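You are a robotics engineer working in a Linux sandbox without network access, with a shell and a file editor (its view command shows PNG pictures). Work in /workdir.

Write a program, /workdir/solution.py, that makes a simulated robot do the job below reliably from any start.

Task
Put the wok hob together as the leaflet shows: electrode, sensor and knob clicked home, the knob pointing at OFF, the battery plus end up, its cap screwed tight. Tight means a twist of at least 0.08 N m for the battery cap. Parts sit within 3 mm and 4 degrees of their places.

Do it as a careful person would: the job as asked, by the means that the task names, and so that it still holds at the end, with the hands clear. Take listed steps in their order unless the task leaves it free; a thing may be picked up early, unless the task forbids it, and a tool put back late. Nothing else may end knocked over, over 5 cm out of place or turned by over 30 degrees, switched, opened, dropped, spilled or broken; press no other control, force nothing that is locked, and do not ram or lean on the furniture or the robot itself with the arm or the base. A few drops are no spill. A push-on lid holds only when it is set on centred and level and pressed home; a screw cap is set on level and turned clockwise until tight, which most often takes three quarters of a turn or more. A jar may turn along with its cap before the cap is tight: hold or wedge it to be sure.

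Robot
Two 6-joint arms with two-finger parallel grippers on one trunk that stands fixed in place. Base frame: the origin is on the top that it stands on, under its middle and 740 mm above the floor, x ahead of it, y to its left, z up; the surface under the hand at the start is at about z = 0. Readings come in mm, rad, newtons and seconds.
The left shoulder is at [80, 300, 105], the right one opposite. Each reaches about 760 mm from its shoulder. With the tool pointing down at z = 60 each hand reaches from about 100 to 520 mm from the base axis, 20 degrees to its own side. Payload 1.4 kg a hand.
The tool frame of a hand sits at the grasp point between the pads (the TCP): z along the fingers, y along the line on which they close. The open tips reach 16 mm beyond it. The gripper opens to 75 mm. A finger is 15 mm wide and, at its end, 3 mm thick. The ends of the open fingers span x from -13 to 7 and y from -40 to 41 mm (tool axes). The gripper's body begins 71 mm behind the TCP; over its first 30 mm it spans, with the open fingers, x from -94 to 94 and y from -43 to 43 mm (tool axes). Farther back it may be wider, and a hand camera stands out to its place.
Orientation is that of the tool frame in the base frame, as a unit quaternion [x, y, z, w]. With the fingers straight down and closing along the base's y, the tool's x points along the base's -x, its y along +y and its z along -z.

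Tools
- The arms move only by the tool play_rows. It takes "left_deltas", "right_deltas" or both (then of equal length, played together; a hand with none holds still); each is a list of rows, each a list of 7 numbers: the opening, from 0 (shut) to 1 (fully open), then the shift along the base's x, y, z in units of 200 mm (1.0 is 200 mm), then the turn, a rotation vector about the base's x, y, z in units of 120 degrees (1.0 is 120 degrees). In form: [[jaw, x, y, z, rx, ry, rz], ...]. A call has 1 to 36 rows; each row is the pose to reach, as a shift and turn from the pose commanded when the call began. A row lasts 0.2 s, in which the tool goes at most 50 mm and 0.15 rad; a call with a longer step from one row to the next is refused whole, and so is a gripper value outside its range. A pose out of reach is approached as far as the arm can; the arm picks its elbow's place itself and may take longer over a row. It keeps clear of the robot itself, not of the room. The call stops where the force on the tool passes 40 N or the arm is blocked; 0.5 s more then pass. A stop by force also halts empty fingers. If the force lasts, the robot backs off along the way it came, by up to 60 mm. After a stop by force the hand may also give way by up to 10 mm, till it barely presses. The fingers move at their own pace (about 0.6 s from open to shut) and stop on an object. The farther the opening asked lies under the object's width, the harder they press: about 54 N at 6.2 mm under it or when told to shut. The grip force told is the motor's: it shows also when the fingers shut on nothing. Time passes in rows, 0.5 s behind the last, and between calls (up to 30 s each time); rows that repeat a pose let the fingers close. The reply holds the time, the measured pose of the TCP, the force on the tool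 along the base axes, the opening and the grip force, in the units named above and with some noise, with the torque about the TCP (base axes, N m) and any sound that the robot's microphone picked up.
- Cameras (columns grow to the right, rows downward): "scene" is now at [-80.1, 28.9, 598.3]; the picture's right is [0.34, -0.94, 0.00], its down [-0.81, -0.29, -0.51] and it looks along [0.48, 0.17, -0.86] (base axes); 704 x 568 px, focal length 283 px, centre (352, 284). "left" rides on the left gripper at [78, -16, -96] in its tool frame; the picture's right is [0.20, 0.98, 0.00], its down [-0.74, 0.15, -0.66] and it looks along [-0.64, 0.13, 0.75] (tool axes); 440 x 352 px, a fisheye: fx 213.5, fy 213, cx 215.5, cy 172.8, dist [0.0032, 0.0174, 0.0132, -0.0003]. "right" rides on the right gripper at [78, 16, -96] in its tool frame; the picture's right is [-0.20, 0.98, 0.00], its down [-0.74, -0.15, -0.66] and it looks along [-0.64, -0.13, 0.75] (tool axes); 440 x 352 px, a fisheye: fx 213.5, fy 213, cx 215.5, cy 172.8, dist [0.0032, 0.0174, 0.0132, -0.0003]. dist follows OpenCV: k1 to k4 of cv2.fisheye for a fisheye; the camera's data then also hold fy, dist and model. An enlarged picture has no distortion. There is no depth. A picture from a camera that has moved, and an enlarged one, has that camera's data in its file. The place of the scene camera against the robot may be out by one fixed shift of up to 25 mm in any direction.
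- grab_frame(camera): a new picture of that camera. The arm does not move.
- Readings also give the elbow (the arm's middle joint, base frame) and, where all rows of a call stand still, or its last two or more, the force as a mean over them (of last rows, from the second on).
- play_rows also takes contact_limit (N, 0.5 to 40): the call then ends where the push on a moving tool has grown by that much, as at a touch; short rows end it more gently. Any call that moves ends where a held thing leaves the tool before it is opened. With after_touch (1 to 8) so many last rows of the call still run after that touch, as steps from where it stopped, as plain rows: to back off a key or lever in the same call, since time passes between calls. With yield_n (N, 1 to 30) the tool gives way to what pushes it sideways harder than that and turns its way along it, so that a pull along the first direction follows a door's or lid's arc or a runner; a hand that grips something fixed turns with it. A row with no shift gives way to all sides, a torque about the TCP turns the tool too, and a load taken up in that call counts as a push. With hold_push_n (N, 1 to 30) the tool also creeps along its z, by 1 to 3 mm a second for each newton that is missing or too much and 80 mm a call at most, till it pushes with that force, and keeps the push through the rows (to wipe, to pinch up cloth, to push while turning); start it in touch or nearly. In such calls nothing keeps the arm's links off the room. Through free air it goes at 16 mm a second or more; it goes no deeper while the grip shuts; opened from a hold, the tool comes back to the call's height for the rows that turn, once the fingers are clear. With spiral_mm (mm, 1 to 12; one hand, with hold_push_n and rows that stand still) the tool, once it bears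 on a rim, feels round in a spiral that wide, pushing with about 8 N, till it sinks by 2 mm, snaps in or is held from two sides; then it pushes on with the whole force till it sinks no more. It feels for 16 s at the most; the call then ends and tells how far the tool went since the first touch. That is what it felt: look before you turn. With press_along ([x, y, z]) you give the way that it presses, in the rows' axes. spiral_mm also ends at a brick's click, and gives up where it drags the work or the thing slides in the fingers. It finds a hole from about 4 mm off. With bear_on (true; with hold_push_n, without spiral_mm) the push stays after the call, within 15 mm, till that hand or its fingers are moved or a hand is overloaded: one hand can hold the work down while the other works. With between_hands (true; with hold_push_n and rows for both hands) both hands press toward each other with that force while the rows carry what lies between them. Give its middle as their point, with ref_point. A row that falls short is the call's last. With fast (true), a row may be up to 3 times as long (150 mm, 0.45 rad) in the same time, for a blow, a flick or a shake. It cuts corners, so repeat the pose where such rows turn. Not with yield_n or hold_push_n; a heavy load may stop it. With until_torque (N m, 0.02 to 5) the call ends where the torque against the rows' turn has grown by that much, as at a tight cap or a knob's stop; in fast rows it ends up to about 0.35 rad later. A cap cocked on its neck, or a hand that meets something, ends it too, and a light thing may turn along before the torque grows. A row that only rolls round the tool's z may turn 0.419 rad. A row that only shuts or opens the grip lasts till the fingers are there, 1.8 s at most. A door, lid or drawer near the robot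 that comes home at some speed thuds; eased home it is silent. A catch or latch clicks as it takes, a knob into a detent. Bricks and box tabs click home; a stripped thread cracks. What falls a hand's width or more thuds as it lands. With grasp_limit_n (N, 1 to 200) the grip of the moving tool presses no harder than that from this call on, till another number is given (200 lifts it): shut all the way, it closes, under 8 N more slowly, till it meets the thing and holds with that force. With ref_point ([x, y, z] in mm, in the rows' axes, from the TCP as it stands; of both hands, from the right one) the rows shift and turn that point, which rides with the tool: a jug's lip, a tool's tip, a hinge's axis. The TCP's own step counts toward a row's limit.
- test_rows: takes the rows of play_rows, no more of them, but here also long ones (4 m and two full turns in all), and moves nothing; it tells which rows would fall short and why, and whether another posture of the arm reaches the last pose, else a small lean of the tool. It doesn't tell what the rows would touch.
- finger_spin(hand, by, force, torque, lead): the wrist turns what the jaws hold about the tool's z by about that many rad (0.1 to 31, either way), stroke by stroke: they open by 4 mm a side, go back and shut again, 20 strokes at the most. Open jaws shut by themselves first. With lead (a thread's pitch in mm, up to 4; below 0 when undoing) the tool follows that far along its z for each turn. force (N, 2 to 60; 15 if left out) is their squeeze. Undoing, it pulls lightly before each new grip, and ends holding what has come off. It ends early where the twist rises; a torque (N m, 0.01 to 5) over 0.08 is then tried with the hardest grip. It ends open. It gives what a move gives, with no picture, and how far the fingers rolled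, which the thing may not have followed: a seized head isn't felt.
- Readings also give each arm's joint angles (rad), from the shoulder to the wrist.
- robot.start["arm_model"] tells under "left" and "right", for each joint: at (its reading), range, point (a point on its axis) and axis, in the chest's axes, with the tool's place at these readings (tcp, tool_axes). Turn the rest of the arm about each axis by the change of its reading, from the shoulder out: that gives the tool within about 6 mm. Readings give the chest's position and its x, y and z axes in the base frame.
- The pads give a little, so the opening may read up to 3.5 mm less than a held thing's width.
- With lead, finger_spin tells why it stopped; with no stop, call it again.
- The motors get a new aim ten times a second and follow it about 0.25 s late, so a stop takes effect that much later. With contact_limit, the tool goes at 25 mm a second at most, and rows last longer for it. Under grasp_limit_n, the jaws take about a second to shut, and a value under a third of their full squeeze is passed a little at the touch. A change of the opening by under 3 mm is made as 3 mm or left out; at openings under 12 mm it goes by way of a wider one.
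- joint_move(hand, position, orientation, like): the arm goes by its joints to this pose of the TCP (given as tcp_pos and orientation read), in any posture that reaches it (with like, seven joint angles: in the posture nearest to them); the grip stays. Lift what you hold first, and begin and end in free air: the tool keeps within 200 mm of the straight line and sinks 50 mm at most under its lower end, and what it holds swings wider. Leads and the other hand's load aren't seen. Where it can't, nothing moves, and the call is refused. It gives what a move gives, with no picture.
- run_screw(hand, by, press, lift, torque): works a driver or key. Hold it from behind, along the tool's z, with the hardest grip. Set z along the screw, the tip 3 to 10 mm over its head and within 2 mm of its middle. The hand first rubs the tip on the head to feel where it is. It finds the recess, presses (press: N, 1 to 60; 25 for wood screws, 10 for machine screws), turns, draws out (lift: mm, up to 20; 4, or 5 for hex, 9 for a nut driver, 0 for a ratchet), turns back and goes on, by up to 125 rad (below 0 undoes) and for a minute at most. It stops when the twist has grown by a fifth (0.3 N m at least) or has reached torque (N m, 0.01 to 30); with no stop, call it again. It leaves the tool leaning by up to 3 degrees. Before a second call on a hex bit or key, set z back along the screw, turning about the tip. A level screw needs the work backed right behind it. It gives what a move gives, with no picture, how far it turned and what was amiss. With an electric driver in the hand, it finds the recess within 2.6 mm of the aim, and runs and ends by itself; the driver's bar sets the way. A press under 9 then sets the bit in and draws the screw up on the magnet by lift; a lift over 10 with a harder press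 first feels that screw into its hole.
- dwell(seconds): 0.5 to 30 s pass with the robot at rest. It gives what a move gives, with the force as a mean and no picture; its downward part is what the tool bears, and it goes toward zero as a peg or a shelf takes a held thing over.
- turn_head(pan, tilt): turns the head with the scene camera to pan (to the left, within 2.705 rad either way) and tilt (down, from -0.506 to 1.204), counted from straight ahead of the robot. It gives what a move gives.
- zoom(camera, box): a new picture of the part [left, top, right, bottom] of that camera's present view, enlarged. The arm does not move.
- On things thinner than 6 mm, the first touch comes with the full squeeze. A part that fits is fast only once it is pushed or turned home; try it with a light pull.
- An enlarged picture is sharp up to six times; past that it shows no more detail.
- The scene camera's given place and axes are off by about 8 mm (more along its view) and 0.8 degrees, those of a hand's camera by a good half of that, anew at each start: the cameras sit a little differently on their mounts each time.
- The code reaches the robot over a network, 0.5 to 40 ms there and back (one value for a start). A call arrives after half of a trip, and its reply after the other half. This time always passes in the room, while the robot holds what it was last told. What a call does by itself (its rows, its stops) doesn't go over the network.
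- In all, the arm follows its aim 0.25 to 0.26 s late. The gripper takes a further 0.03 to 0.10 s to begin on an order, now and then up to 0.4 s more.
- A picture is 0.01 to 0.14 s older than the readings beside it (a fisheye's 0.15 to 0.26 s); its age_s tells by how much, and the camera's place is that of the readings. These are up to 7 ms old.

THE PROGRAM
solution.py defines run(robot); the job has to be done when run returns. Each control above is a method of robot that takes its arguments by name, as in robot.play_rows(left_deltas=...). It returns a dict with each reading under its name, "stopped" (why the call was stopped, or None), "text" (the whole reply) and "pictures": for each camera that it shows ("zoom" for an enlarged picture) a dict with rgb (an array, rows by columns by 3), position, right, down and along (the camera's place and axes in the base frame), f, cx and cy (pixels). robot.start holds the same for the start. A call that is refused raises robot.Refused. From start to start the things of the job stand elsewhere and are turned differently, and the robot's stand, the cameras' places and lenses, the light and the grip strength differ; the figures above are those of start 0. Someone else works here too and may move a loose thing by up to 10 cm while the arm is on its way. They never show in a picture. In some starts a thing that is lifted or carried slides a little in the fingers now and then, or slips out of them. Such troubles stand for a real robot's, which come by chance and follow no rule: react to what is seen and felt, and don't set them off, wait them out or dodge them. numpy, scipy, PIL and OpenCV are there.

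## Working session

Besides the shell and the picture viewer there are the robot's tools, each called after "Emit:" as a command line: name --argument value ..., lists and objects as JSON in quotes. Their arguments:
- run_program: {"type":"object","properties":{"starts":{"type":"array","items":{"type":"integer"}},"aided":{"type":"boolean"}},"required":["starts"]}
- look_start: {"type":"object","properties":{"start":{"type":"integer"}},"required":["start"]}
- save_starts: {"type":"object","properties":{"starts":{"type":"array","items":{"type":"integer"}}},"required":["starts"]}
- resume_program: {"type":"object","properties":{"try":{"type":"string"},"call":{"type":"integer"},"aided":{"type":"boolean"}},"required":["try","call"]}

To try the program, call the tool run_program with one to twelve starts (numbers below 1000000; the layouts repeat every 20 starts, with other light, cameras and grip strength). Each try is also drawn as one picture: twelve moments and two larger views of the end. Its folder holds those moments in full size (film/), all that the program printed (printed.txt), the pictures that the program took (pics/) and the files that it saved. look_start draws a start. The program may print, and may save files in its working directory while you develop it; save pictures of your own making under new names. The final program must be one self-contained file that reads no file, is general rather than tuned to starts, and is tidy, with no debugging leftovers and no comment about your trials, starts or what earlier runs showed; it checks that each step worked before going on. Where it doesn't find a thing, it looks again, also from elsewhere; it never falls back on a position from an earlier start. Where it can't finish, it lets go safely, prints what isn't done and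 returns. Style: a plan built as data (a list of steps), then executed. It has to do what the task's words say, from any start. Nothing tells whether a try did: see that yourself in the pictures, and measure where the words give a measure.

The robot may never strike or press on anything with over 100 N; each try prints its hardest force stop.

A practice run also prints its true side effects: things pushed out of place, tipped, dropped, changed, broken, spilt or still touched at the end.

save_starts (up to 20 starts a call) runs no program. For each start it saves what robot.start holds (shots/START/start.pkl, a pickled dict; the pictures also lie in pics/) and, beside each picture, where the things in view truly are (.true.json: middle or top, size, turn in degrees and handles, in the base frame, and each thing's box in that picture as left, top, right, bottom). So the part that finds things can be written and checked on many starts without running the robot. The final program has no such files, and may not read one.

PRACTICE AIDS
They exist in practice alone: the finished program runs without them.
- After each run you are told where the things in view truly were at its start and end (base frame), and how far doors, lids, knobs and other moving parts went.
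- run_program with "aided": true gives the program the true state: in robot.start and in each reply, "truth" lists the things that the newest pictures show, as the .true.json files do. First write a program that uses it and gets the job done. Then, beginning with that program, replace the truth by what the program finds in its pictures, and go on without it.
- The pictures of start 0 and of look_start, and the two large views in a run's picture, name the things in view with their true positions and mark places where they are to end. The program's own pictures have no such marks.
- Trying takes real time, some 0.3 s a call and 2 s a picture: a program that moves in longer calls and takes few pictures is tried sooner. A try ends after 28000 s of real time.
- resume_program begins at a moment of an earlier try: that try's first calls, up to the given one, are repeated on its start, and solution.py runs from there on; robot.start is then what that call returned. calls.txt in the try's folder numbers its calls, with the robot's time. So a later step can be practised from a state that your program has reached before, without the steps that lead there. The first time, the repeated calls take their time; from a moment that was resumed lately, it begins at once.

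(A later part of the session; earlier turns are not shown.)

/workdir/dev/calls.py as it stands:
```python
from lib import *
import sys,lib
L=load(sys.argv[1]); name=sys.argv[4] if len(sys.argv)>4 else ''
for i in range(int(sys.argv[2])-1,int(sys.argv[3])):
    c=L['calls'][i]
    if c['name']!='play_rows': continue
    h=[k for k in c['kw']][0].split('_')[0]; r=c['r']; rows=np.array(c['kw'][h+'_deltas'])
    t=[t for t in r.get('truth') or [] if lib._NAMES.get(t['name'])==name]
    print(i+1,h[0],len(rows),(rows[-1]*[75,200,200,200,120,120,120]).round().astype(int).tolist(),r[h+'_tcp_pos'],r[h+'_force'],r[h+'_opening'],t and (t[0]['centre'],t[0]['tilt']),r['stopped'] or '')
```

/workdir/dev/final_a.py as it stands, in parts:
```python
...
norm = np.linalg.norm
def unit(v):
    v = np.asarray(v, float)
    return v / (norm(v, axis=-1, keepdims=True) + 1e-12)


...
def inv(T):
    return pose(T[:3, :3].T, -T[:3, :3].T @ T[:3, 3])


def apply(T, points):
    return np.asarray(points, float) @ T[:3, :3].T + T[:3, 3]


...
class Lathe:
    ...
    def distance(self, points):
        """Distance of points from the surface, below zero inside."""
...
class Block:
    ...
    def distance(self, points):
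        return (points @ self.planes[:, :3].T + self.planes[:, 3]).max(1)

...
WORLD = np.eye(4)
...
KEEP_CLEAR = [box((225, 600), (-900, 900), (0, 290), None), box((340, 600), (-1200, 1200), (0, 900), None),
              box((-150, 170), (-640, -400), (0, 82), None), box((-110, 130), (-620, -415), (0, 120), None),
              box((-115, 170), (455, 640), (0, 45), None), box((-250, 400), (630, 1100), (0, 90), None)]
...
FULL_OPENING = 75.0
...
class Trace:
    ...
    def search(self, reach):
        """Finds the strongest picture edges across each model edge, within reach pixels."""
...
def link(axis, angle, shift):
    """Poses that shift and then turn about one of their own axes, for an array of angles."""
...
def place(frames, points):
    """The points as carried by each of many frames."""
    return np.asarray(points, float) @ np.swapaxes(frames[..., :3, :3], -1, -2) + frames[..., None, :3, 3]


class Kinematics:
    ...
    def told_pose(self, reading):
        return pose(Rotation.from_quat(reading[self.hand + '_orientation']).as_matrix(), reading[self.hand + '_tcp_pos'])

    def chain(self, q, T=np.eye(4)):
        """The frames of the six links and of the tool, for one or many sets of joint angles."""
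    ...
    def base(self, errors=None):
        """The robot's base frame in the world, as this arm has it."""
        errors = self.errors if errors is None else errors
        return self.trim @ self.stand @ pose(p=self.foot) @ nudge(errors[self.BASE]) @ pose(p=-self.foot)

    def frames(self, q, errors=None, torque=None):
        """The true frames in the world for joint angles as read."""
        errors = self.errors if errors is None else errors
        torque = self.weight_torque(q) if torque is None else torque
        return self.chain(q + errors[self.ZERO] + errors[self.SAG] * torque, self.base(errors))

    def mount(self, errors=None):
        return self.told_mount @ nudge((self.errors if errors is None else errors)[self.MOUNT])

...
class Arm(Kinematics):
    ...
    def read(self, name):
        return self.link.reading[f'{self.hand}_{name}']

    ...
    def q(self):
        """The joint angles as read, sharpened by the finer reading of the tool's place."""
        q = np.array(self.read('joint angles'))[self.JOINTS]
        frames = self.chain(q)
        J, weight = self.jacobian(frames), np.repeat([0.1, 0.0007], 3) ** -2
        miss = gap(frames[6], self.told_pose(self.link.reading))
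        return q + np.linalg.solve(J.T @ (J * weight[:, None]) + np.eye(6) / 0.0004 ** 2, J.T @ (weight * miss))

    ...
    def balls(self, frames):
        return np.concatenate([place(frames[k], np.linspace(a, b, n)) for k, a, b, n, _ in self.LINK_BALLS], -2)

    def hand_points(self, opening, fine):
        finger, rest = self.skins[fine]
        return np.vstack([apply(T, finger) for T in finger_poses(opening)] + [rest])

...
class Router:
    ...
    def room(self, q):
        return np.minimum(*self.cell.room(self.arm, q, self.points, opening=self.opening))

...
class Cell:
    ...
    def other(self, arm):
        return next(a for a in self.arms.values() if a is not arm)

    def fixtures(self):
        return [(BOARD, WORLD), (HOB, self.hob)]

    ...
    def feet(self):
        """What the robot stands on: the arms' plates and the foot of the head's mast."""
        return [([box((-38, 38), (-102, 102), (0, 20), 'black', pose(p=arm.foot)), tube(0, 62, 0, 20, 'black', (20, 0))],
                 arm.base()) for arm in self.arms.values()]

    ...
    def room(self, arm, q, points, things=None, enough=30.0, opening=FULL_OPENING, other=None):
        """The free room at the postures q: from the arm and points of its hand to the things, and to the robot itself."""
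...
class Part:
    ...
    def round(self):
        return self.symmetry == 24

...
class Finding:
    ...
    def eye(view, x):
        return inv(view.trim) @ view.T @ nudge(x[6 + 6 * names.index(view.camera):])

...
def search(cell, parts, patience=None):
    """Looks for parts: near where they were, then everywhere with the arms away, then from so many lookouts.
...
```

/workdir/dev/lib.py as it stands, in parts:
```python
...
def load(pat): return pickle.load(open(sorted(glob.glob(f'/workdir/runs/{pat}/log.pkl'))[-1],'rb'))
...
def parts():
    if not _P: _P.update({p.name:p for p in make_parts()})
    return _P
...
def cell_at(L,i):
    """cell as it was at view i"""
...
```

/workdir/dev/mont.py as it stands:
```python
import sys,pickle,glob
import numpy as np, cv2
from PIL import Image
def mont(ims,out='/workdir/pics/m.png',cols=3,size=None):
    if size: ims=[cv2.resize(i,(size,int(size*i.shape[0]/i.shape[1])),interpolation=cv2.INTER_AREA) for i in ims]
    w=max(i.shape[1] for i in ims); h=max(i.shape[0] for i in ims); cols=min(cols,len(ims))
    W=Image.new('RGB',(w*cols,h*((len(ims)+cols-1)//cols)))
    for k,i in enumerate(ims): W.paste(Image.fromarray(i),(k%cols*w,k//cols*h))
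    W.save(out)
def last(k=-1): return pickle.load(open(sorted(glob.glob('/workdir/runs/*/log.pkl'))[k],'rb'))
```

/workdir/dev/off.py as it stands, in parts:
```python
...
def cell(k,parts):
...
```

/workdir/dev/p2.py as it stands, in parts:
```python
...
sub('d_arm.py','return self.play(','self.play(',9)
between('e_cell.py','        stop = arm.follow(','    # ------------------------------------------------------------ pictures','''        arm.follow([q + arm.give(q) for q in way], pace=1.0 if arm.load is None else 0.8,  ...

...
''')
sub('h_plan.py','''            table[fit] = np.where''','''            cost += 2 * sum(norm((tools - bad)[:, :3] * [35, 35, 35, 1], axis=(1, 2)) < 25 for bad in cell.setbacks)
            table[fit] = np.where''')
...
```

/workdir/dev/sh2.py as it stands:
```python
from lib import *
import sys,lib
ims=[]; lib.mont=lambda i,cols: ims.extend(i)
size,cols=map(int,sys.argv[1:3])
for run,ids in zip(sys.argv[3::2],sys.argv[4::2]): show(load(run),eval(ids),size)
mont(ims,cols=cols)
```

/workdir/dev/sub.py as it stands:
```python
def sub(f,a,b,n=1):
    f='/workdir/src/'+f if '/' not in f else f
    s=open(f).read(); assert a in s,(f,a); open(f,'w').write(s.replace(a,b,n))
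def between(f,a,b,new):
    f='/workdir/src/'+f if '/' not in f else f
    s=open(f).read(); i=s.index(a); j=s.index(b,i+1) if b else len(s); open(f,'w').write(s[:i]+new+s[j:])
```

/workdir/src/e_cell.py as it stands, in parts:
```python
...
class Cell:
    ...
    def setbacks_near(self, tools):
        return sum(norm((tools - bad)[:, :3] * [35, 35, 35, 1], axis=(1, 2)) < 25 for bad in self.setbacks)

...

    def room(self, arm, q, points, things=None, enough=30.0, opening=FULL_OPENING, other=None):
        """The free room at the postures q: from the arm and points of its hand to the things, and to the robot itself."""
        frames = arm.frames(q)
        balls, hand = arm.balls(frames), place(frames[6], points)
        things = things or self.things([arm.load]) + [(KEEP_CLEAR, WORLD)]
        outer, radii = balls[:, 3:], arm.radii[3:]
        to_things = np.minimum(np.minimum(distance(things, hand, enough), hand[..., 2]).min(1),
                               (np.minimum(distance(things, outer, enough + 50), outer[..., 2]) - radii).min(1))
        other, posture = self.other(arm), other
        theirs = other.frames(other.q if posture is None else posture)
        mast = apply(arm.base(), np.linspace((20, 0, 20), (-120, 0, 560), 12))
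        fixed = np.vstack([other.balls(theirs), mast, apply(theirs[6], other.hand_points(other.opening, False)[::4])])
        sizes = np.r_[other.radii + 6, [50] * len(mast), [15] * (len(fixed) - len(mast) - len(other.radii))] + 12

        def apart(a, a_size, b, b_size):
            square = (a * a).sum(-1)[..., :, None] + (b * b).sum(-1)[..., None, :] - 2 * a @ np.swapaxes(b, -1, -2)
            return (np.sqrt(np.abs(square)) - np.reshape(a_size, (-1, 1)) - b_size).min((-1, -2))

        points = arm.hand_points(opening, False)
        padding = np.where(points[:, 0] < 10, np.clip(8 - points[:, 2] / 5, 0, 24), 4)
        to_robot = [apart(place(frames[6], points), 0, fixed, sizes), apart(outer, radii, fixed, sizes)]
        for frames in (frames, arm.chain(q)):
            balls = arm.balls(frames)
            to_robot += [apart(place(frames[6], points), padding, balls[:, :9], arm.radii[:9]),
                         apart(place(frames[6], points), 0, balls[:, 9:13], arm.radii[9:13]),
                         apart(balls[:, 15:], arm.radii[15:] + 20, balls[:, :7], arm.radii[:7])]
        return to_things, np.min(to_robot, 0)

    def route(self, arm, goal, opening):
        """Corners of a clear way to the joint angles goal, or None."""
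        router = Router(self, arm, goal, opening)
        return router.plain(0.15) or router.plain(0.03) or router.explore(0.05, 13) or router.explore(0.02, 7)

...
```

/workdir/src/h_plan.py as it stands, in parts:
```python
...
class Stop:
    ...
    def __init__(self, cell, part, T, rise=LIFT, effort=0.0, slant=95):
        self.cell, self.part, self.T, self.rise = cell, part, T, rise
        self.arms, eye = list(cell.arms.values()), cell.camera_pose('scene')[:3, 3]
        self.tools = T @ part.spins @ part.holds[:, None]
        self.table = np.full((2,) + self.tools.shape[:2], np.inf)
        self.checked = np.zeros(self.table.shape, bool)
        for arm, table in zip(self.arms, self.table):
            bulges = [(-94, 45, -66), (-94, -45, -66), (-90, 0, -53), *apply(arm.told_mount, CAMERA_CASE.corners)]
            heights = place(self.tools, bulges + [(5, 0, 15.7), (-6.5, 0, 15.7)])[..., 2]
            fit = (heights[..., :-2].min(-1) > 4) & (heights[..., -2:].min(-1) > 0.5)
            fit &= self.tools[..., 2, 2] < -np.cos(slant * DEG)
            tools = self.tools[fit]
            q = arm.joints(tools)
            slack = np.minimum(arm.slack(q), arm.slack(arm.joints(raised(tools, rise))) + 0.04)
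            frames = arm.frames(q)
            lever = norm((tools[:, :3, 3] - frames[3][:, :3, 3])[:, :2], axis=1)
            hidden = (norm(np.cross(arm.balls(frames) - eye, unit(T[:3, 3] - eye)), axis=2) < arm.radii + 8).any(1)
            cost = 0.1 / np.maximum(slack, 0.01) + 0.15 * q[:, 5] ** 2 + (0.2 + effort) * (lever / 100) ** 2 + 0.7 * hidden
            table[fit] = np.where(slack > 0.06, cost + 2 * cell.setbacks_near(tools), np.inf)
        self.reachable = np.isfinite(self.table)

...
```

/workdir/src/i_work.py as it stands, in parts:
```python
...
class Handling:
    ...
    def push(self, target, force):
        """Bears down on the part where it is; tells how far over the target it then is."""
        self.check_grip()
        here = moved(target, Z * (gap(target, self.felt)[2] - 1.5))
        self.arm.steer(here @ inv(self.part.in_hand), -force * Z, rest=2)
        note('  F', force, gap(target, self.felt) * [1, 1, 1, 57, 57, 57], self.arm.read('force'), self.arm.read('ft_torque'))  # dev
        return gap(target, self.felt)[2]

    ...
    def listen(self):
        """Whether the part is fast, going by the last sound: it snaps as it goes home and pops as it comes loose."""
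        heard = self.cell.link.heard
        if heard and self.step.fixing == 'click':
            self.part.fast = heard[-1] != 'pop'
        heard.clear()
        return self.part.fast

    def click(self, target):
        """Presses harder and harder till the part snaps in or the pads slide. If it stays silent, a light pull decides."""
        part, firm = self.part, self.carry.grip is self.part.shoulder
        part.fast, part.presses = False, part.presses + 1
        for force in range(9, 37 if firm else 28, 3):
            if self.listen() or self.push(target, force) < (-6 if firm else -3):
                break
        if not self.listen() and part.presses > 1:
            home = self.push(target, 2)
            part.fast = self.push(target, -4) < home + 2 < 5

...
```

```bash
cd /workdir; grep -v '# dev$' src/d_arm.py | sed -n '135,300p'; tail -22 src/b_shapes.py; grep -n "KEEP_CLEAR" -A3 src/b_shapes.py
```

```text
            self.errors = self.errors + self.spread @ (np.einsum('nij,nj->i', JW, miss)
                                                       - stiffness @ (self.errors - self.usual))


class Arm(Kinematics):
    """An arm's state, its bulk and its moves."""

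    # Balls that cover the links: link, first centre, last centre, number, radius.
    LINK_BALLS = ((0, (5, 0, 25), (15, 0, 105), 3, 47), (1, (0, 0, 50), (0, 0, 170), 4, 30),
                  (1, (0, 0, 210), (0, 0, 264), 2, 48), (2, (-55, 0, 55), (-60, 0, 245), 6, 37),
                  (3, (-65, 0, 35), (-70, 0, 74), 2, 42), (5, (0, 0, 0), (0, 0, 50), 3, 34))

    STIFFNESS = np.array([80, 80, 80, 10, 10, 10])      # of the motors, N m a radian

    def __init__(self, link_to, hand, start):
        super().__init__(hand, start)
        self.link = link_to
        self.aim, self.jaw, self.halted = self.told_pose(start), FULL_OPENING, False
        self.load, self.force, self.bias = None, np.zeros(3), np.zeros(6)
        self.radii = np.concatenate([[r] * n for *_, n, r in self.LINK_BALLS])
        self.stalk, self.skins = np.linspace((-20, 0, -135), apply(self.told_mount, -12 * Z), 7), {}
        for fine, tip, rest in ((True, 4, 12), (False, 14, 26)):
            self.skins[fine] = (np.vstack([skin(FINGER[:1], tip), skin(FINGER[1:], rest)]),
                                np.vstack([skin(PALM[:1], 1.4 * rest), self.stalk,
                                           apply(self.told_mount, skin([CAMERA_CASE], rest))]))

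    def read(self, name):
        return self.link.reading[f'{self.hand}_{name}']

    @property
    def opening(self):
        return float(self.read('opening'))

    @property
    def q(self):
        """The joint angles as read, sharpened by the finer reading of the tool's place."""
        q = np.array(self.read('joint angles'))[self.JOINTS]
        frames = self.chain(q)
        J, weight = self.jacobian(frames), np.repeat([0.1, 0.0007], 3) ** -2
        miss = gap(frames[6], self.told_pose(self.link.reading))
        return q + np.linalg.solve(J.T @ (J * weight[:, None]) + np.eye(6) / 0.0004 ** 2, J.T @ (weight * miss))

    @property
    def tool(self):
        q = self.q
        return self.frames(q, torque=self.weight_torque(q) - self.strain(q))[6]

    def balls(self, frames):
        return np.concatenate([place(frames[k], np.linspace(a, b, n)) for k, a, b, n, _ in self.LINK_BALLS], -2)

    def hand_points(self, opening, fine):
        finger, rest = self.skins[fine]
        return np.vstack([apply(T, finger) for T in finger_poses(opening)] + [rest])

    def gripper(self, tool):
        return [(FINGER, tool @ T) for T in finger_poses(self.opening)] + [(PALM, tool)]

    def bulk(self):
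        """The arm as things that hide others from a camera."""
        frames = self.frames(self.q)
        things = [([CAMERA_CASE], frames[6] @ self.mount())] + self.gripper(frames[6])
        for k, a, b, _, r in (*self.LINK_BALLS[:-1], (6, self.stalk[0], self.stalk[-2], 0, 10)):
            way = np.subtract(b, a)
            things.append(([tube(0, 0.9 * r, -0.7 * r, norm(way) + 0.7 * r, None)],
                           frames[k] @ pose(rot(swing(Z, unit(way))), a)))
        return things

    def play(self, poses):
        """Plays tool poses given in the frame of the readings."""
        for i in range(0, len(poses), 36):
            rows = [[self.jaw / FULL_OPENING, *gap(self.aim, T) / np.repeat([200, 120 * DEG], 3)]
                    for T in poses[i:i + 36]]
            reply = self.link.call('play_rows', **{self.hand + '_deltas': np.array(rows).tolist()})
            halt = reply['stopped'] or ''.join(re.findall('out of reach.*', reply['text']))
            if halt:
                self.aim, self.force, self.bias, self.halted = self.told_pose(reply), np.zeros(3), np.zeros(6), True
                raise Trouble(f'the {self.hand} arm was halted: {halt}')
            self.aim = poses[i:i + 36][-1]

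    def reset(self):
        """Forgets local corrections. At rest in free air, the arm also shows where a halt has left its aim."""
        self.trim, self.force, self.bias = np.eye(4), np.zeros(3), np.zeros(6)
        if self.halted:
            self.aim, self.halted = self.chain(self.q + self.give(self.q))[6], False

    def follow(self, corners, pace=1.0, rest=1):
        """Goes straight, in joint angles, through the corners, easing in and out."""
        corners = np.array([self.ideal_joints(self.aim), *corners])
        if not np.isfinite(corners[0]).all():
            corners[0] = self.q
        way = np.vstack([np.linspace(a, b, 24, endpoint=False) for a, b in zip(corners, corners[1:])] + [corners[-1]])
        poses = self.chain(way)[6]
        steps = [gap(a, b) for a, b in zip(poses, poses[1:])]
        rows = np.cumsum([0] + [max(norm(s[:3]) / 42, norm(s[3:]) / 0.13) / pace + 1e-9 for s in steps])
        count = int(np.ceil(rows[-1] + min(rows[-1], 2)))
        speed = np.minimum(np.minimum(np.arange(count), np.arange(count)[::-1]) + 1, 3)
        marks = np.cumsum(speed) / speed.sum() * rows[-1]
        poses = list(self.chain(np.stack([np.interp(marks, rows, a) for a in way.T], 1))[6])
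        self.play(poses + poses[-1:] * rest)

    def strain(self, q):
        """The joints' torques with which the arm bears its load and pushes on what it touches."""
        frames = self.frames(q)
        forces = [(PAD, self.force)]
        if self.load is not None:
            forces.append((apply(self.load.in_hand, self.load.middle), self.load.weight * Z))
        wrench = sum(np.r_[force, np.cross(frames[6][:3, :3] @ point, force)] for point, force in forces)
        return self.jacobian(frames).T @ wrench / 1000

    def give(self, q):
        """How far past q the motors have to be aimed, since they and the links yield to the strain."""
        return self.strain(q) * (1 / self.STIFFNESS + self.errors[self.SAG])

    def steer(self, tool, force=(0, 0, 0), rest=0, stride=10.0):
        """Goes straight to a nearby world pose of the tool, leaning on what it meets there with the given force."""
        q = self.joints(tool)
        if self.slack(q) < -0.01:
            raise Trouble(f'the {self.hand} arm is at the end of its reach')
        self.force = np.array(force, float)
        q = np.clip(q + self.bias + self.give(q), self.low + 0.005, self.high - 0.005)
        way = gap(self.aim, self.chain(q)[6])
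        count = int(max(norm(way[:3]), 200 * norm(way[3:])) / stride) + 1
        poses = [moved(self.aim, *np.split(way * i / count, 2)) for i in range(1, count + 1)]
        self.play(poses + poses[-1:] * rest)

    def correct(self, miss, point):
        """Takes a miss (shift of the point, turn) into the bias with which the arm is steered."""
        frames = self.frames(self.q)
        shift = miss[:3] + np.cross(miss[3:], frames[6][:3, 3] - point)
        J = self.jacobian(frames)
        bias = self.bias + np.linalg.solve(J, np.r_[shift, miss[3:]])
        self.bias = bias / max(1, norm(J[:3] @ bias) / 20)

    def settle(self, goal, held=np.eye(4), within=(0.5, 1.0)):
        """Brings the frame held, which rides on the tool, to goal, within so many mm sideways and upward.

        Tells what is left of the miss. It doesn't go on pushing against something that is in the way."""
        misses = []
        for leniency in np.maximum(1, 0.2 * np.arange(1, 13)):
            self.steer(goal @ inv(held))
            miss = gap(self.tool @ held, goal)
            errors = norm(miss[:2]) / within[0], abs(miss[2]) / within[1], norm(miss[3:]) / DEG / max(within[0], 1)
            if max(errors) < leniency:
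                break
            misses.append(miss[:3])
            if len(misses) > 2 and norm(sum(misses[-3:])) > 12 and norm(misses[-1]) > 0.75 * norm(misses[-3]):
                break
            self.correct(0.6 * miss * min(1, 10 / norm(miss[:3])), goal[:3, 3])
        return miss[:3]

    def grip(self, opening):
        self.jaw = float(np.clip(opening, 0, FULL_OPENING))
        self.play([self.aim] * 2)


        box((0, 15.15), (-2.6, 2.6), (22, 26.95), 'white')]
CAP = [Lathe([(11.2, 0), (14.4, 0), (15.1, 0.7), (15.1, 21.8), (11.2, 21.8)], 'black'),
       tube(0, 15, 21.8, 25.1, 'black', bevel=1)]
WOK_STAND = [tube(85, 93, 0, 13.5, 'black')] + [
    box(radii, (-3.15, 3.15), heights, 'black', pose(rot(Z * angle * DEG)))
    for angle in (45, 135, 225, 315) for radii, heights in (((86, 93.4), (13.5, 61.8)), ((40.2, 93.4), (61.8, 73.7)))]

# A finger's cross-sections along the tool's z: z, span in x, span in y from the pad outward.
FINGER_SECTIONS = ((15.7, (-6.5, 5), (0, 2)), (-15, (-34, 5), (0, 6.5)), (-30, (-50, 5), (1, 13)),
                   (-53, (-90, 5), (3, 23.5)), (-68, (-92, 5), (3, 23.5)))
FINGER = [Block([(x, y, z) for z, xs, ys in pair for x in xs for y in ys], 'black')
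          for pair in zip(FINGER_SECTIONS, FINGER_SECTIONS[1:])]
PALM = [box((-94, 7), (-48, 48), (-97, -66), 'black'), tube(0, 31, -195, -97, 'black', (-44, 0))]
CAMERA_CASE = box((-14, 14), (-14, 14), (-29, -1), 'black')
PAD = np.array([-0.5, 0, 10.0])     # the middle of a fingertip's pad in the tool's frame
FULL_OPENING = 75.0


def finger_poses(opening):
    return pose(p=Y * opening / 2), pose(np.diag([1, -1, 1]), -Y * opening / 2)


30:KEEP_CLEAR = [box((225, 600), (-900, 900), (0, 290), None), box((340, 600), (-1200, 1200), (0, 900), None),
31-              box((-150, 170), (-640, -400), (0, 82), None), box((-110, 130), (-620, -415), (0, 120), None),
32-              box((-115, 170), (455, 640), (0, 45), None), box((-250, 400), (630, 1100), (0, 90), None)]
33-
```

```bash
cd /workdir/dev; grep -hE "crown cover cost|squeeze .* 42|TROUBLE|PUT crown c" ../runs/025_start{79,99,95}/notes.txt | cut -c1-170; cat > hl.py <<'EOF'
from lib import *
import lib; lib.note=lambda *a:None
for f in sorted(glob.glob('/workdir/runs/02[2-9]*/notes.txt')+glob.glob('/workdir/runs/01[78]*/notes.txt')):
    t=open(f).read()
    if 'would meet' not in t: continue
    run=f.split('/')[-2]; L=load(run)
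    for m in re.finditer(r'c(\d+) v(\d+)\]    > play_rows.*?(left|right) hand.*would meet (.*?); short by ([\d.]+)',t):
        ci,vi,h=int(m[1]),int(m[2]),m[3]
        c=cell_at(L,vi-1); c.link.reading=L['calls'][ci-1]['r']; a=c.arms[h]; o=c.other(a)
        out=[]
        for fr,th in ((a.frames(a.q),o.frames(o.q)),(a.chain(a.q),o.chain(o.q))):
            pts=a.hand_points(a.opening,False); P=apply(fr[6],pts); B=o.balls(th) if 'other' in m[4] else a.balls(fr)[:9]
            d=norm(P[:,None]-B,axis=2)-o.radii[:len(B)]; i,j=np.unravel_index(d.argmin(),d.shape)
            d2=norm(a.balls(fr)[(0 if 'other' in m[4] else 15):,None]-B,axis=2)-o.radii[:len(B)]-a.radii[(0 if 'other' in m[4] else 15):,None]; k,l=np.unravel_index(d2.argmin(),d2.shape)
            out.append(f'hand {d.min():.0f} pt{pts[i].round()} ball{j} | link {d2.min():.0f} {k},{l}')
        print(run,h,m[4][4:9],m[5],'room %.0f'%c.room(a,a.q[None],pts,opening=a.opening)[1][0],'op',a.opening,' || '.join(out))
EOF
python hl.py
```

```text
[169s c72 v51] TROUBLE the electrode is not where it was
[909s c475 v181] crown cover cost 3.58 [('L', 45, 42, 1.2, '')]
[917s c480 v183] TROUBLE the left arm was halted: out of reach, approached as far as the arm can: row 1 (row 1: the arm would meet the other arm; short by 3.0 mm and 0.0 
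[921s c483 v186] crown cover cost 6.08 [('L', 45, 42, 1.1, '')]
[923s c484 v186] TROUBLE the left arm was halted: out of reach, approached as far as the arm can: row 1 (row 1: the arm would meet the other arm; short by 5.0 mm and 0.0 
[927s c487 v189] crown cover cost 8.08 [('L', 45, 42, 1.1, '')]
[933s c491 v191] TROUBLE the left arm was halted: out of reach, approached as far as the arm can: row 2 (row 2: the arm would meet the other arm; short by 6.0 mm and 0.0 
[939s c494 v194] crown cover cost 10.02 [('L', 45, 42, 1.1, '')]
[941s c495 v194] TROUBLE the left arm was halted: out of reach, approached as far as the arm can: row 1 (row 1: the arm would meet the other arm; short by 3.0 mm and 0.0 
[945s c498 v197] crown cover cost 12.02 [('L', 45, 42, 1.1, '')]
[947s c498 v197] crown cover cost 12.02 [('L', 45, 42, 1.1, '')]
[955s c502 v199] TROUBLE the left arm was halted: out of reach, approached as far as the arm can: row 2 (row 2: the arm would meet the other arm; short by 5.0 mm and 0.0 
[960s c505 v202] crown cover cost 13.92 [('L', 45, 42, 1.1, '')]
[962s c505 v202] crown cover cost 13.51 [('R', -7, 42, 2.1, [-100.0, -175.0, 12.0]), ('R', 30, 42, 1.1, '')]
[1029s c538 v212] PUT crown cover [ 221.62 -112.3     0.31    0.  ] None
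[1033s c541 v215] crown cover cost 1.83 [('R', 30, 42, 1.1, '')]
[1123s c609 v233] PUT crown cover [0.88 0.35 0.13 0.  ] None
[1940s c1005 v318] TROUBLE the left arm was halted: stopped in row 6 (left hand): the held thing left the tool; the commanded pose is now the measured one
[892s c520 v196] crown cover cost 3.55 [('L', 45, 42, 1.2, '')]
[907s c525 v198] TROUBLE the left arm was halted: out of reach, approached as far as the arm can: row 1 (row 1: the arm would meet the other arm; short by 4.0 mm and 0.0 
[912s c528 v201] crown cover cost 5.62 [('L', 45, 42, 1.2, '')]
[918s c532 v203] TROUBLE the left arm was halted: out of reach, approached as far as the arm can: row 2 (row 2: the arm would meet the other arm; short by 10.0 mm and 0.0
[923s c535 v206] crown cover cost 7.60 [('L', 45, 42, 1.2, '')]
[929s c539 v208] TROUBLE the left arm was halted: out of reach, approached as far as the arm can: row 2 (row 2: the arm would meet the other arm; short by 6.0 mm and 0.0 
[935s c542 v211] crown cover cost 9.57 [('L', 45, 42, 1.2, '')]
[942s c546 v213] TROUBLE the left arm was halted: out of reach, approached as far as the arm can: row 2 (row 2: the arm would meet the other arm; short by 5.0 mm and 0.0 
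[946s c549 v216] crown cover cost 11.58 [('L', 45, 42, 1.2, '')]
[960s c561 v220] PUT crown cover [ 402.88 -124.95    0.3     0.  ] None
[960s c561 v220] TROUBLE the left arm was halted: out of reach, approached as far as the arm can: row 1 (row 1: the arm would meet the other arm; short by 4.0 mm and 0.0 
[965s c564 v223] crown cover cost 14.25 [('L', 45, 42, 1.9, '')]
[967s c564 v223] crown cover cost 12.67 [('R', 0, 42, 1.3, [-235.0, -125.0, 0.0]), ('L', 23, 42, 1.2, '')]
[1020s c592 v231] PUT crown cover [ 297.78 -124.65    0.11    0.  ] None
[1057s c615 v253] crown cover cost 1.62 [('L', 23, 42, 1.2, '')]
[1138s c671 v272] PUT crown cover [ 1.02 -0.07  0.55  0.  ] None
[908s c510 v194] crown cover cost 6.93 [('R', -22, 42, 2.7, '')]
[931s c526 v198] PUT crown cover [ 346.97 -123.58    0.17    0.  ] None
[931s c526 v198] TROUBLE the fingers do not get down around the crown cover
[964s c549 v220] crown cover cost 4.23 [('L', 45, 42, 1.4, '')]
[1086s c622 v239] PUT crown cover [0.18 0.22 0.21 0.  ] None
017_start12 left robot 10.0 room 32 op 49.7 hand 36 pt[ 103.  -35. -109.] ball1 | link 88 3,2 || hand 38 pt[ 103.  -35. -109.] ball1 | link 93 3,2
017_start12 left robot 5.0 room 31 op 49.7 hand 35 pt[ 103.  -35. -109.] ball1 | link 88 3,2 || hand 37 pt[ 103.  -35. -109.] ball1 | link 93 3,2
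017_start12 left robot 6.0 room 31 op 49.7 hand 35 pt[ 103.  -35. -109.] ball1 | link 88 3,2 || hand 37 pt[ 103.  -35. -109.] ball1 | link 93 3,2
017_start15 left other 4.0 room 3 op 53.4 hand 21 pt[-42. -50. -53.] ball2 | link 53 19,2 || hand 15 pt[-42. -50. -53.] ball2 | link 50 19,2
017_start15 left other 6.0 room 3 op 53.4 hand 21 pt[-42. -50. -53.] ball2 | link 53 19,2 || hand 15 pt[-42. -50. -53.] ball2 | link 50 19,2
017_start15 left other 6.0 room 3 op 53.4 hand 21 pt[-42. -50. -53.] ball2 | link 53 19,2 || hand 15 pt[-42. -50. -53.] ball2 | link 50 19,2
017_start15 left other 6.0 room 3 op 53.4 hand 21 pt[-42. -50. -53.] ball2 | link 54 19,2 || hand 15 pt[-42. -50. -53.] ball2 | link 50 19,2
018_start14 left robot 4.0 room 13 op 49.7 hand 41 pt[  7. -48. -66.] ball2 | link 87 4,2 || hand 34 pt[  7. -48. -66.] ball2 | link 82 4,2
024_start62 right robot 5.0 room 6 op 48.2 hand 11 pt[ 104.   36. -110.] ball4 | link 82 4,2 || hand 16 pt[ 104.   36. -110.] ball4 | link 88 4,2
025_start79 left other 3.0 room 9 op 54.0 hand 27 pt[-42. -50. -53.] ball2 | link 64 19,2 || hand 9 pt[-42. -50. -53.] ball2 | link 52 19,2
025_start79 left other 5.0 room 10 op 54.0 hand 28 pt[-42. -50. -53.] ball2 | link 65 19,2 || hand 7 pt[-42. -50. -53.] ball2 | link 50 19,2
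025_start79 left other 6.0 room 9 op 54.0 hand 27 pt[-42. -50. -53.] ball2 | link 66 19,2 || hand 10 pt[-19. -50. -53.] ball2 | link 55 19,2
025_start79 left other 3.0 room 9 op 54.0 hand 27 pt[-42. -50. -53.] ball2 | link 65 19,2 || hand 9 pt[-19. -50. -53.] ball2 | link 53 19,2
025_start79 left other 5.0 room 7 op 54.0 hand 25 pt[-42. -50. -53.] ball2 | link 62 19,2 || hand 8 pt[-42. -50. -53.] ball2 | link 51 19,2
025_start99 left other 4.0 room 7 op 54.2 hand 25 pt[-42. -51. -53.] ball2 | link 64 19,2 || hand 9 pt[-19. -51. -53.] ball2 | link 55 19,2
025_start99 left other 10.0 room 6 op 54.2 hand 24 pt[-42. -51. -53.] ball2 | link 61 19,2 || hand 7 pt[-42. -51. -53.] ball2 | link 50 19,2
025_start99 left other 6.0 room 7 op 54.2 hand 25 pt[-42. -51. -53.] ball2 | link 61 19,2 || hand 7 pt[-42. -51. -53.] ball2 | link 50 19,2
025_start99 left other 5.0 room 7 op 54.2 hand 25 pt[-42. -51. -53.] ball2 | link 61 19,2 || hand 6 pt[-42. -51. -53.] ball2 | link 49 19,2
025_start99 left other 4.0 room 7 op 54.2 hand 25 pt[-42. -51. -53.] ball2 | link 61 19,2 || hand 6 pt[-42. -51. -53.] ball2 | link 48 19,2
```

```bash
cd /workdir/dev; python - <<'EOF'
from sub import *
between('e_cell.py',"    def room(self, arm, q, points, things=None","    def route(",'''    def room(self, arm, q, points, things=None, enough=30.0, opening=FULL_OPENING, other_q=None):
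        """The free room at the postures q: from the arm and points of its hand to the things, and to the robot itself.

        The latter is taken both as the arms truly stand and as they are read, since the robot's guard goes by that."""
        frames, other = arm.frames(q), self.other(arm)
        balls, hand = arm.balls(frames)[:, 3:], place(frames[6], points)
        things = things or self.things([arm.load]) + [(KEEP_CLEAR, WORLD)]
        other_q = other.q if other_q is None else other_q
        return (np.minimum(np.minimum(distance(things, hand, enough), hand[..., 2]).min(1),
                           (np.minimum(distance(things, balls, enough + 50), balls[..., 2]) - arm.radii[3:]).min(1)),
                np.minimum(self.elbow_room(arm, opening, frames, other.frames(other_q), arm.base()),
                           self.elbow_room(arm, opening, arm.chain(q), other.chain(other_q), np.eye(4))))

    def elbow_room(self, arm, opening, frames, theirs, base):
        """How far an arm is from itself, from the other arm and from the head's mast, given the links' frames."""
        def apart(a, a_size, b, b_size):
            square = (a * a).sum(-1)[..., :, None] + (b * b).sum(-1)[..., None, :] - 2 * a @ np.swapaxes(b, -1, -2)
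            return (np.sqrt(np.abs(square)) - np.reshape(a_size, (-1, 1)) - b_size).min((-1, -2))

        other, points = self.other(arm), arm.hand_points(opening, False)
        mast = apply(base, np.linspace((20, 0, 20), (-120, 0, 560), 12))
        fixed = np.vstack([other.balls(theirs), mast, apply(theirs[6], other.hand_points(other.opening, False)[::4])])
        sizes = np.r_[other.radii + 6, [50] * len(mast), [15] * (len(fixed) - len(mast) - len(other.radii))] + 12
        padding = np.where(points[:, 0] < 10, np.clip(8 - points[:, 2] / 5, 0, 24), 4)
        balls, hand = arm.balls(frames), place(frames[6], points)
        return np.min([apart(hand, 0, fixed, sizes), apart(balls[:, 3:], arm.radii[3:], fixed, sizes),
                       apart(hand, padding, balls[:, :9], arm.radii[:9]), apart(hand, 0, balls[:, 9:13], arm.radii[9:13]),
                       apart(balls[:, 15:], arm.radii[15:] + 20, balls[:, :7], arm.radii[:7])], 0)

''')
sub('h_plan.py',"cost + 2 * cell.setbacks_near(tools), np.inf)","cost + 2 * cell.setbacks_near(tools) ** 2, np.inf)")
between('i_work.py',"        part, firm = self.part, self.carry.grip is","        if not self.listen() and part.presses > 1","""        part, firm, heights = self.part, self.carry.grip is self.part.shoulder, []
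        part.fast, part.presses = False, part.presses + 1
        for force in range(9, 37 if firm else 25, 3):
            if self.listen() or heights and heights[-1] < (-6 if firm else np.clip(heights[0], 0, 3) - 3):
                break
            heights.append(self.push(target, force))
""")
EOF
cat pl.py; grep -nE "GONE|WIDE|found" ../runs/025_*/notes.txt | awk -F'[ c]' '{print}' | grep -vE " c(6|7|8)[0-9] " | cut -c9-170; sed -n '/crown cover cost 6.93/,/TROUBLE/p' ../runs/025_start95/notes.txt | cut -c1-170
```

```text
from lib import *
import sys,lib
for run in sys.argv[2:]:
    L=load(run)
    for name in sys.argv[1].split(','):
        s=[s for s in L['notes'] if f'] {name} cost' in s]
        if not s: continue
        i=int(re.search(r' v(\d+)',s[0])[1]); c=cell_at(L,i-1); p=c.parts[name]; st=[x for x in PLAN if x.part==name][0]
        if p.T is None: continue
        out=[]; lib.note=lambda *a: out.append(f'{a[2]:.2f} {a[3]}')
        plan_carry(c,p,st.stop(c)); print(run[4:],s[0].split('] ',1)[1],'->',out[-1])
025_start73/notes.txt:81:[240s c108 v62] GONE sensor [-190.3  -321.68    6.5 ] None
025_start73/notes.txt:82:[259s c128 v81] found sensor 0 0.94 [-190.28 -321.68    6.5 ] 90.39 true None
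025_start73/notes.txt:379:[975s c507 v184] found crown 1 1.02 [ -17.96 -169.84   25.8 ] 42.92 true None
025_start73/notes.txt:596:[1549s c788 v299] found knob 0 0.85 [-203.14  219.98   13.9 ] 0.73 true None
025_start75/notes.txt:69:[230s c107 v64] GONE battery [-197.82 -404.8    25.23] None
025_start75/notes.txt:70:[253s c127 v83] found battery 0 1.01 [-197.82 -404.79   25.23] 1.27 true None
025_start77/notes.txt:108:[359s c178 v81] GONE sensor [  25.23 -275.93   19.16] None
025_start77/notes.txt:109:[381s c198 v100] found sensor 0 1.05 [  25.68 -276.15   18.57] 90.33 true None
025_start78/notes.txt:62:[224s c104 v62] GONE crown [ -66.92 -244.46   23.11] None
025_start78/notes.txt:63:[229s c108 v66] found crown 0 1.30 [   0.71 -241.86   23.1 ] 0.63 true None
025_start79/notes.txt:643:[1946s c1012 v325] found wok stand 0 0.92 [ 38.53 254.97  48.89] 0.09 true None
025_start80/notes.txt:53:[201s c100 v60] GONE flame ring [  92.59 -338.58   19.08] None
025_start80/notes.txt:54:[220s c120 v79] found flame ring 0 1.13 [  92.59 -338.59   19.08] 0.13 true None
025_start80/notes.txt:175:[429s c223 v115] GONE sensor [-237.22 -201.24   10.91] None
025_start80/notes.txt:176:[453s c243 v134] found sensor 0 0.87 [-240.12 -202.68    6.51] 90.46 true None
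025_start95/notes.txt:71:[250s c107 v62] GONE flame ring [  92.56 -338.56   19.11] None
025_start95/notes.txt:72:[272s c127 v81] found flame ring 0 1.18 [  92.58 -338.55   19.1 ] 0.11 true None
025_start95/notes.txt:325:[937s c529 v201] GONE battery [-197.82 -404.79   25.22] None
025_start95/notes.txt:326:[963s c549 v220] found battery 0 0.98 [-197.82 -404.79   25.22] 1.30 true None
025_start97/notes.txt:87:[261s c131 v71] GONE sensor [-213.3  -316.88    6.49] None
025_start97/notes.txt:88:[281s c151 v90] found sensor 0 1.06 [-213.31 -316.87    6.49] 89.70 true None
025_start99/notes.txt:57:[222s c104 v62] GONE battery [-208.03 -403.62   25.24] None
025_start99/notes.txt:58:[243s c124 v81] found battery 0 0.98 [-208.05 -403.59   25.24] 0.85 true None
025_start99/notes.txt:352:[1025s c595 v234] GONE battery [-208.05 -403.59   25.24] None
025_start99/notes.txt:353:[1057s c615 v253] found battery 0 0.99 [-208.11 -403.53   25.25] 0.67 true None
[908s c510 v194] crown cover cost 6.93 [('R', -22, 42, 2.7, '')]
[920s c514 v196] measure crown cover [194, 195] 0.86 [74. 30.] [77. 36.] x [-0.1   0.02  0.22] [-0.08 -0.06  0.  ] cam [ 0.69 -1.22  1.72]
[920s c514 v196] measure crown cover [194, 195] 0.68 [69. 30.] [93.8 44.4] x [-0.37  0.03  0.89] [ 2.79 -2.81  0.02] cam [ 0.9  -0.37  0.89]
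[920s c514 v196] true None [-211.17 -244.26    8.22]
[921s c515 v196] settle 0 [ 0.58 -0.28 -1.31] [-0.11 -0.07  0.  ]
[925s c519 v196] settle 4 [-2.89  1.77 -3.2 ] [ 0.58 -0.31 -1.45]
[929s c524 v196] settle 1 [ 2.94 -1.37  5.02] [-0.62  0.34  1.62]
[931s c526 v198] measure crown cover [196, 197] 0.84 [74. 27.] [77. 35.] x [-0.46  0.45  1.2 ] [0.2  0.04 0.  ] cam [ 1.01 -0.91  1.67]
[931s c526 v198] measure crown cover [196, 197] 0.64 [67. 24.] [94.2 40.6] x [-0.36  0.07  0.83] [ 2.59 -3.81  0.  ] cam [ 1.13 -0.01  0.99]
[931s c526 v198] PUT crown cover [ 346.97 -123.58    0.17    0.  ] None
[931s c526 v198] TROUBLE the fingers do not get down around the crown cover
```

```bash
cd /workdir/runs; python - <<'EOF'
import glob,re,collections
D=collections.defaultdict(list)
for f in sorted(glob.glob('02[2-5]*/notes.txt')):
    ls=open(f).read().split('\n'); part=None; F=0
    for i,l in enumerate(ls):
        m=re.search(r'\] (electrode|sensor|knob|[a-z ]+) cost [\d.]+ \[\(\S+ \S+ ([\d.]+)',l)
        if m: part=(m[1],m[2]); F=0
        m=re.search(r'  F (\d+)',l)
        if m: F=int(m[1])
        if 'heard' in l:
            m=re.search(r'  F (\d+)',ls[i+1]); D[part,re.search('heard: ([\w ,]+)',l)[1]].append(int(m[1]) if m else -F)
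for k,v in D.items(): print(k,sorted(v))
EOF
```

```text
(('electrode', '12.4'), 'snap') [-21, -21, 4, 12, 15, 15, 15, 15, 15, 15, 15, 15, 15, 15, 15, 15, 15, 15, 15, 15, 15, 15, 15, 15, 15, 15, 15, 15, 15, 15, 15, 15, 15, 15, 15, 15, 15, 15, 15, 15, 15, 15, 15, 18]
(('sensor', '13'), 'snap') [-27, -24, -24, -21, -21, -21, -21, -21, -21, 12, 12, 12, 15, 15, 15, 15, 15, 15, 18, 18, 18, 18, 18, 18, 18, 18, 21, 21, 21, 21, 21, 21, 21, 24, 24, 24, 24]
(('knob', '38'), 'snap') [15, 15, 15, 15, 18, 18, 18, 18, 18, 18, 18, 18, 18, 18, 18, 18, 18, 18, 18, 18, 18, 18, 18, 18, 18, 18, 21, 21, 21, 21, 21, 21, 21, 21, 21, 21, 21, 21, 21, 21, 21, 21, 24, 24]
(('electrode', '2.4'), 'snap') [15, 18]
(('sensor', '6'), 'snap') [12, 15, 15, 15, 15, 15, 18, 18, 21, 21, 21, 24]
(('sensor', '13'), 'pop') [-27, -24, -21]<stdin>:11: SyntaxWarning: invalid escape sequence '\w'
```

```bash
cd /workdir/dev; python - <<'EOF'
from sub import *
sub('i_work.py',"37 if firm else 25","37 if firm else 28")
EOF
python calls.py 025_start95 515 521; python calls.py 024_start60 183 188;  cat > nr.py <<'EOF'
from lib import *
import lib,sys; lib.note=lambda *a:None
L=load(sys.argv[1]); ci,vi,h=int(sys.argv[2]),int(sys.argv[3]),sys.argv[4]
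c=cell_at(L,vi-1); c.link.reading=L['calls'][ci-1]['r']; a=c.arms[h]
pts=a.hand_points(a.opening,True); P=apply(a.tool,pts); print('q',a.q,'low',a.low,'high',a.high)
for n,th in [('feet',c.feet()),('fix',c.fixtures())]+[(k,[(p.solids,p.T)]) for k,p in c.parts.items() if p.T is not None]:
    d=distance(th,P,40)
    if d.min()<39: print(n,d.min().round(1),pts[d.argmin()])
print('table',P[:,2].min(),pts[P[:,2].argmin()])
B=a.balls(a.frames(a.q))[:13]; d=norm(P[:,None]-B,axis=2)-a.radii[:13]; i,j=np.unravel_index(d.argmin(),d.shape); print('self',d.min(),pts[i],j)
EOF
python nr.py 025_start95 519 196 right; python sh2.py 400 4 025_start95 '194,195,196,197'
```

```text
515 r 2 [54, 1, -1, -14, 0, 0, 0] [170.0, -268.5, 46.5] [0.9, 0.7, 1.1] 54.2 [] 
516 r 2 [54, 0, 0, -14, 0, 0, 0] [172.0, -269.3, 38.3] [3.4, 1.3, 4.6] 54.2 [] 
517 r 1 [54, -1, 0, -4, 0, 0, -1] [172.9, -270.3, 35.7] [9.1, 6.5, 5.5] 54.2 [] 
518 r 1 [54, -1, 1, -3, 0, 0, -1] [173.0, -269.9, 34.7] [11.0, 6.7, 8.2] 54.2 [] 
519 r 1 [54, -1, 1, -2, 0, 0, -1] [173.5, -270.5, 34.2] [10.0, 6.3, 9.2] 54.2 [] 
520 r 1 [54, 3, -2, 3, 0, 0, 1] [173.3, -271.6, 34.5] [5.9, 3.9, 6.5] 54.2 [] 
521 r 2 [58, 0, 0, 0, 0, 0, 0] [173.3, -271.8, 34.4] [6.6, 4.8, 5.9] 58.2 [] 
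183 l 1 [43, 0, 1, -1, 0, 0, 0] [228.2, -168.8, 44.0] [-0.4, -3.9, 1.6] 43.3 [] 
184 l 1 [43, 0, 0, 1, 0, 0, 0] [228.2, -168.7, 44.6] [1.5, -5.1, 1.1] 43.3 [] 
185 l 2 [43, 0, 0, -14, 0, 0, 0] [228.9, -168.1, 42.7] [0.1, -6.6, 5.5] 43.3 [] 
186 l 1 [43, 0, -1, -6, 0, 1, 0] [228.7, -168.0, 42.3] [-0.7, -6.0, 7.5] 43.3 [] 
187 l 1 [43, 0, -1, -6, 0, 1, 0] [228.6, -168.0, 42.1] [-4.2, 8.5, 5.0] 43.3 [] 
188 l 1 [43, 1, 1, 10, 0, -1, 0] [228.9, -168.0, 42.9] [-0.4, -4.4, 5.4] 43.3 [] 
q [ 0.66  0.07  2.33  1.2   1.73 -0.45] low [-2.58 -1.54  0.03 -1.54  0.03 -2.06] high [3.02 2.06 3.05 1.54 3.11 2.06]
fix 9.7 [-27.12 -32.48  -7.32]
crown cover 1.5 [-3.62 27.1  15.7 ]
table 8.283625754072105 [-6.5 27.1 15.7]
self 20.82363535760914 [ 104.07   36.23 -109.42] 3
```

View /workdir/pics/m.png

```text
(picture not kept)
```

```bash
cd /workdir/dev; cat >> nr.py <<'EOF'
for k in (ci-2,ci-1,ci):
    r=L['calls'][k-1]['r']; F=np.array(r[h+'_force']); M=np.array(r[h+'_ft_torque'])*1000; R=a.told_pose(r)[:3,:3]
    p0=np.cross(F,M)/(F@F); print(F,M,'line in tool frame',[ (R.T@(p0+t*unit(F))).round() for t in (-60,0,60)])
print('camera',a.mount()[:3,3],'feet pts',apply(inv(a.base()),P[i]),'balls',apply(inv(a.base()),B[:7]))
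EOF
python nr.py 025_start95 519 196 right; grep -n "37 if firm" ../src/i_work.py
```

```text
q [ 0.66  0.07  2.33  1.2   1.73 -0.45] low [-2.58 -1.54  0.03 -1.54  0.03 -2.06] high [3.02 2.06 3.05 1.54 3.11 2.06]
fix 9.7 [-27.12 -32.48  -7.32]
crown cover 1.5 [-3.62 27.1  15.7 ]
table 8.283625754072105 [-6.5 27.1 15.7]
self 20.82363535760914 [ 104.07   36.23 -109.42] 3
[9.1 6.5 5.5] [-770. 1180. -110.] line in tool frame [array([109.,  64., -23.]), array([ 80.,  40., -70.]), array([  52.,   15., -116.])]
[11.   6.7  8.2] [-1020.  1720.  -160.] line in tool frame [array([118.,  80., -21.]), array([ 97.,  54., -70.]), array([  75.,   28., -120.])]
[10.   6.3  9.2] [-1120.  1820.  -190.] line in tool frame [array([128.,  87., -12.]), array([111.,  64., -65.]), array([  93.,   40., -117.])]
camera [ 80.53  20.01 -97.03] feet pts [ 127.91 -288.44  165.93] balls [[  63.95 -296.93   25.  ]
 [  67.89 -293.86   65.  ]
 [  71.84 -290.79  105.  ]
 [  78.38 -285.7   154.89]
 [  80.45 -284.09  194.81]
 [  82.53 -282.48  234.72]
 [  84.6  -280.86  274.63]]
261:        for force in range(9, 37 if firm else 28, 3):
```

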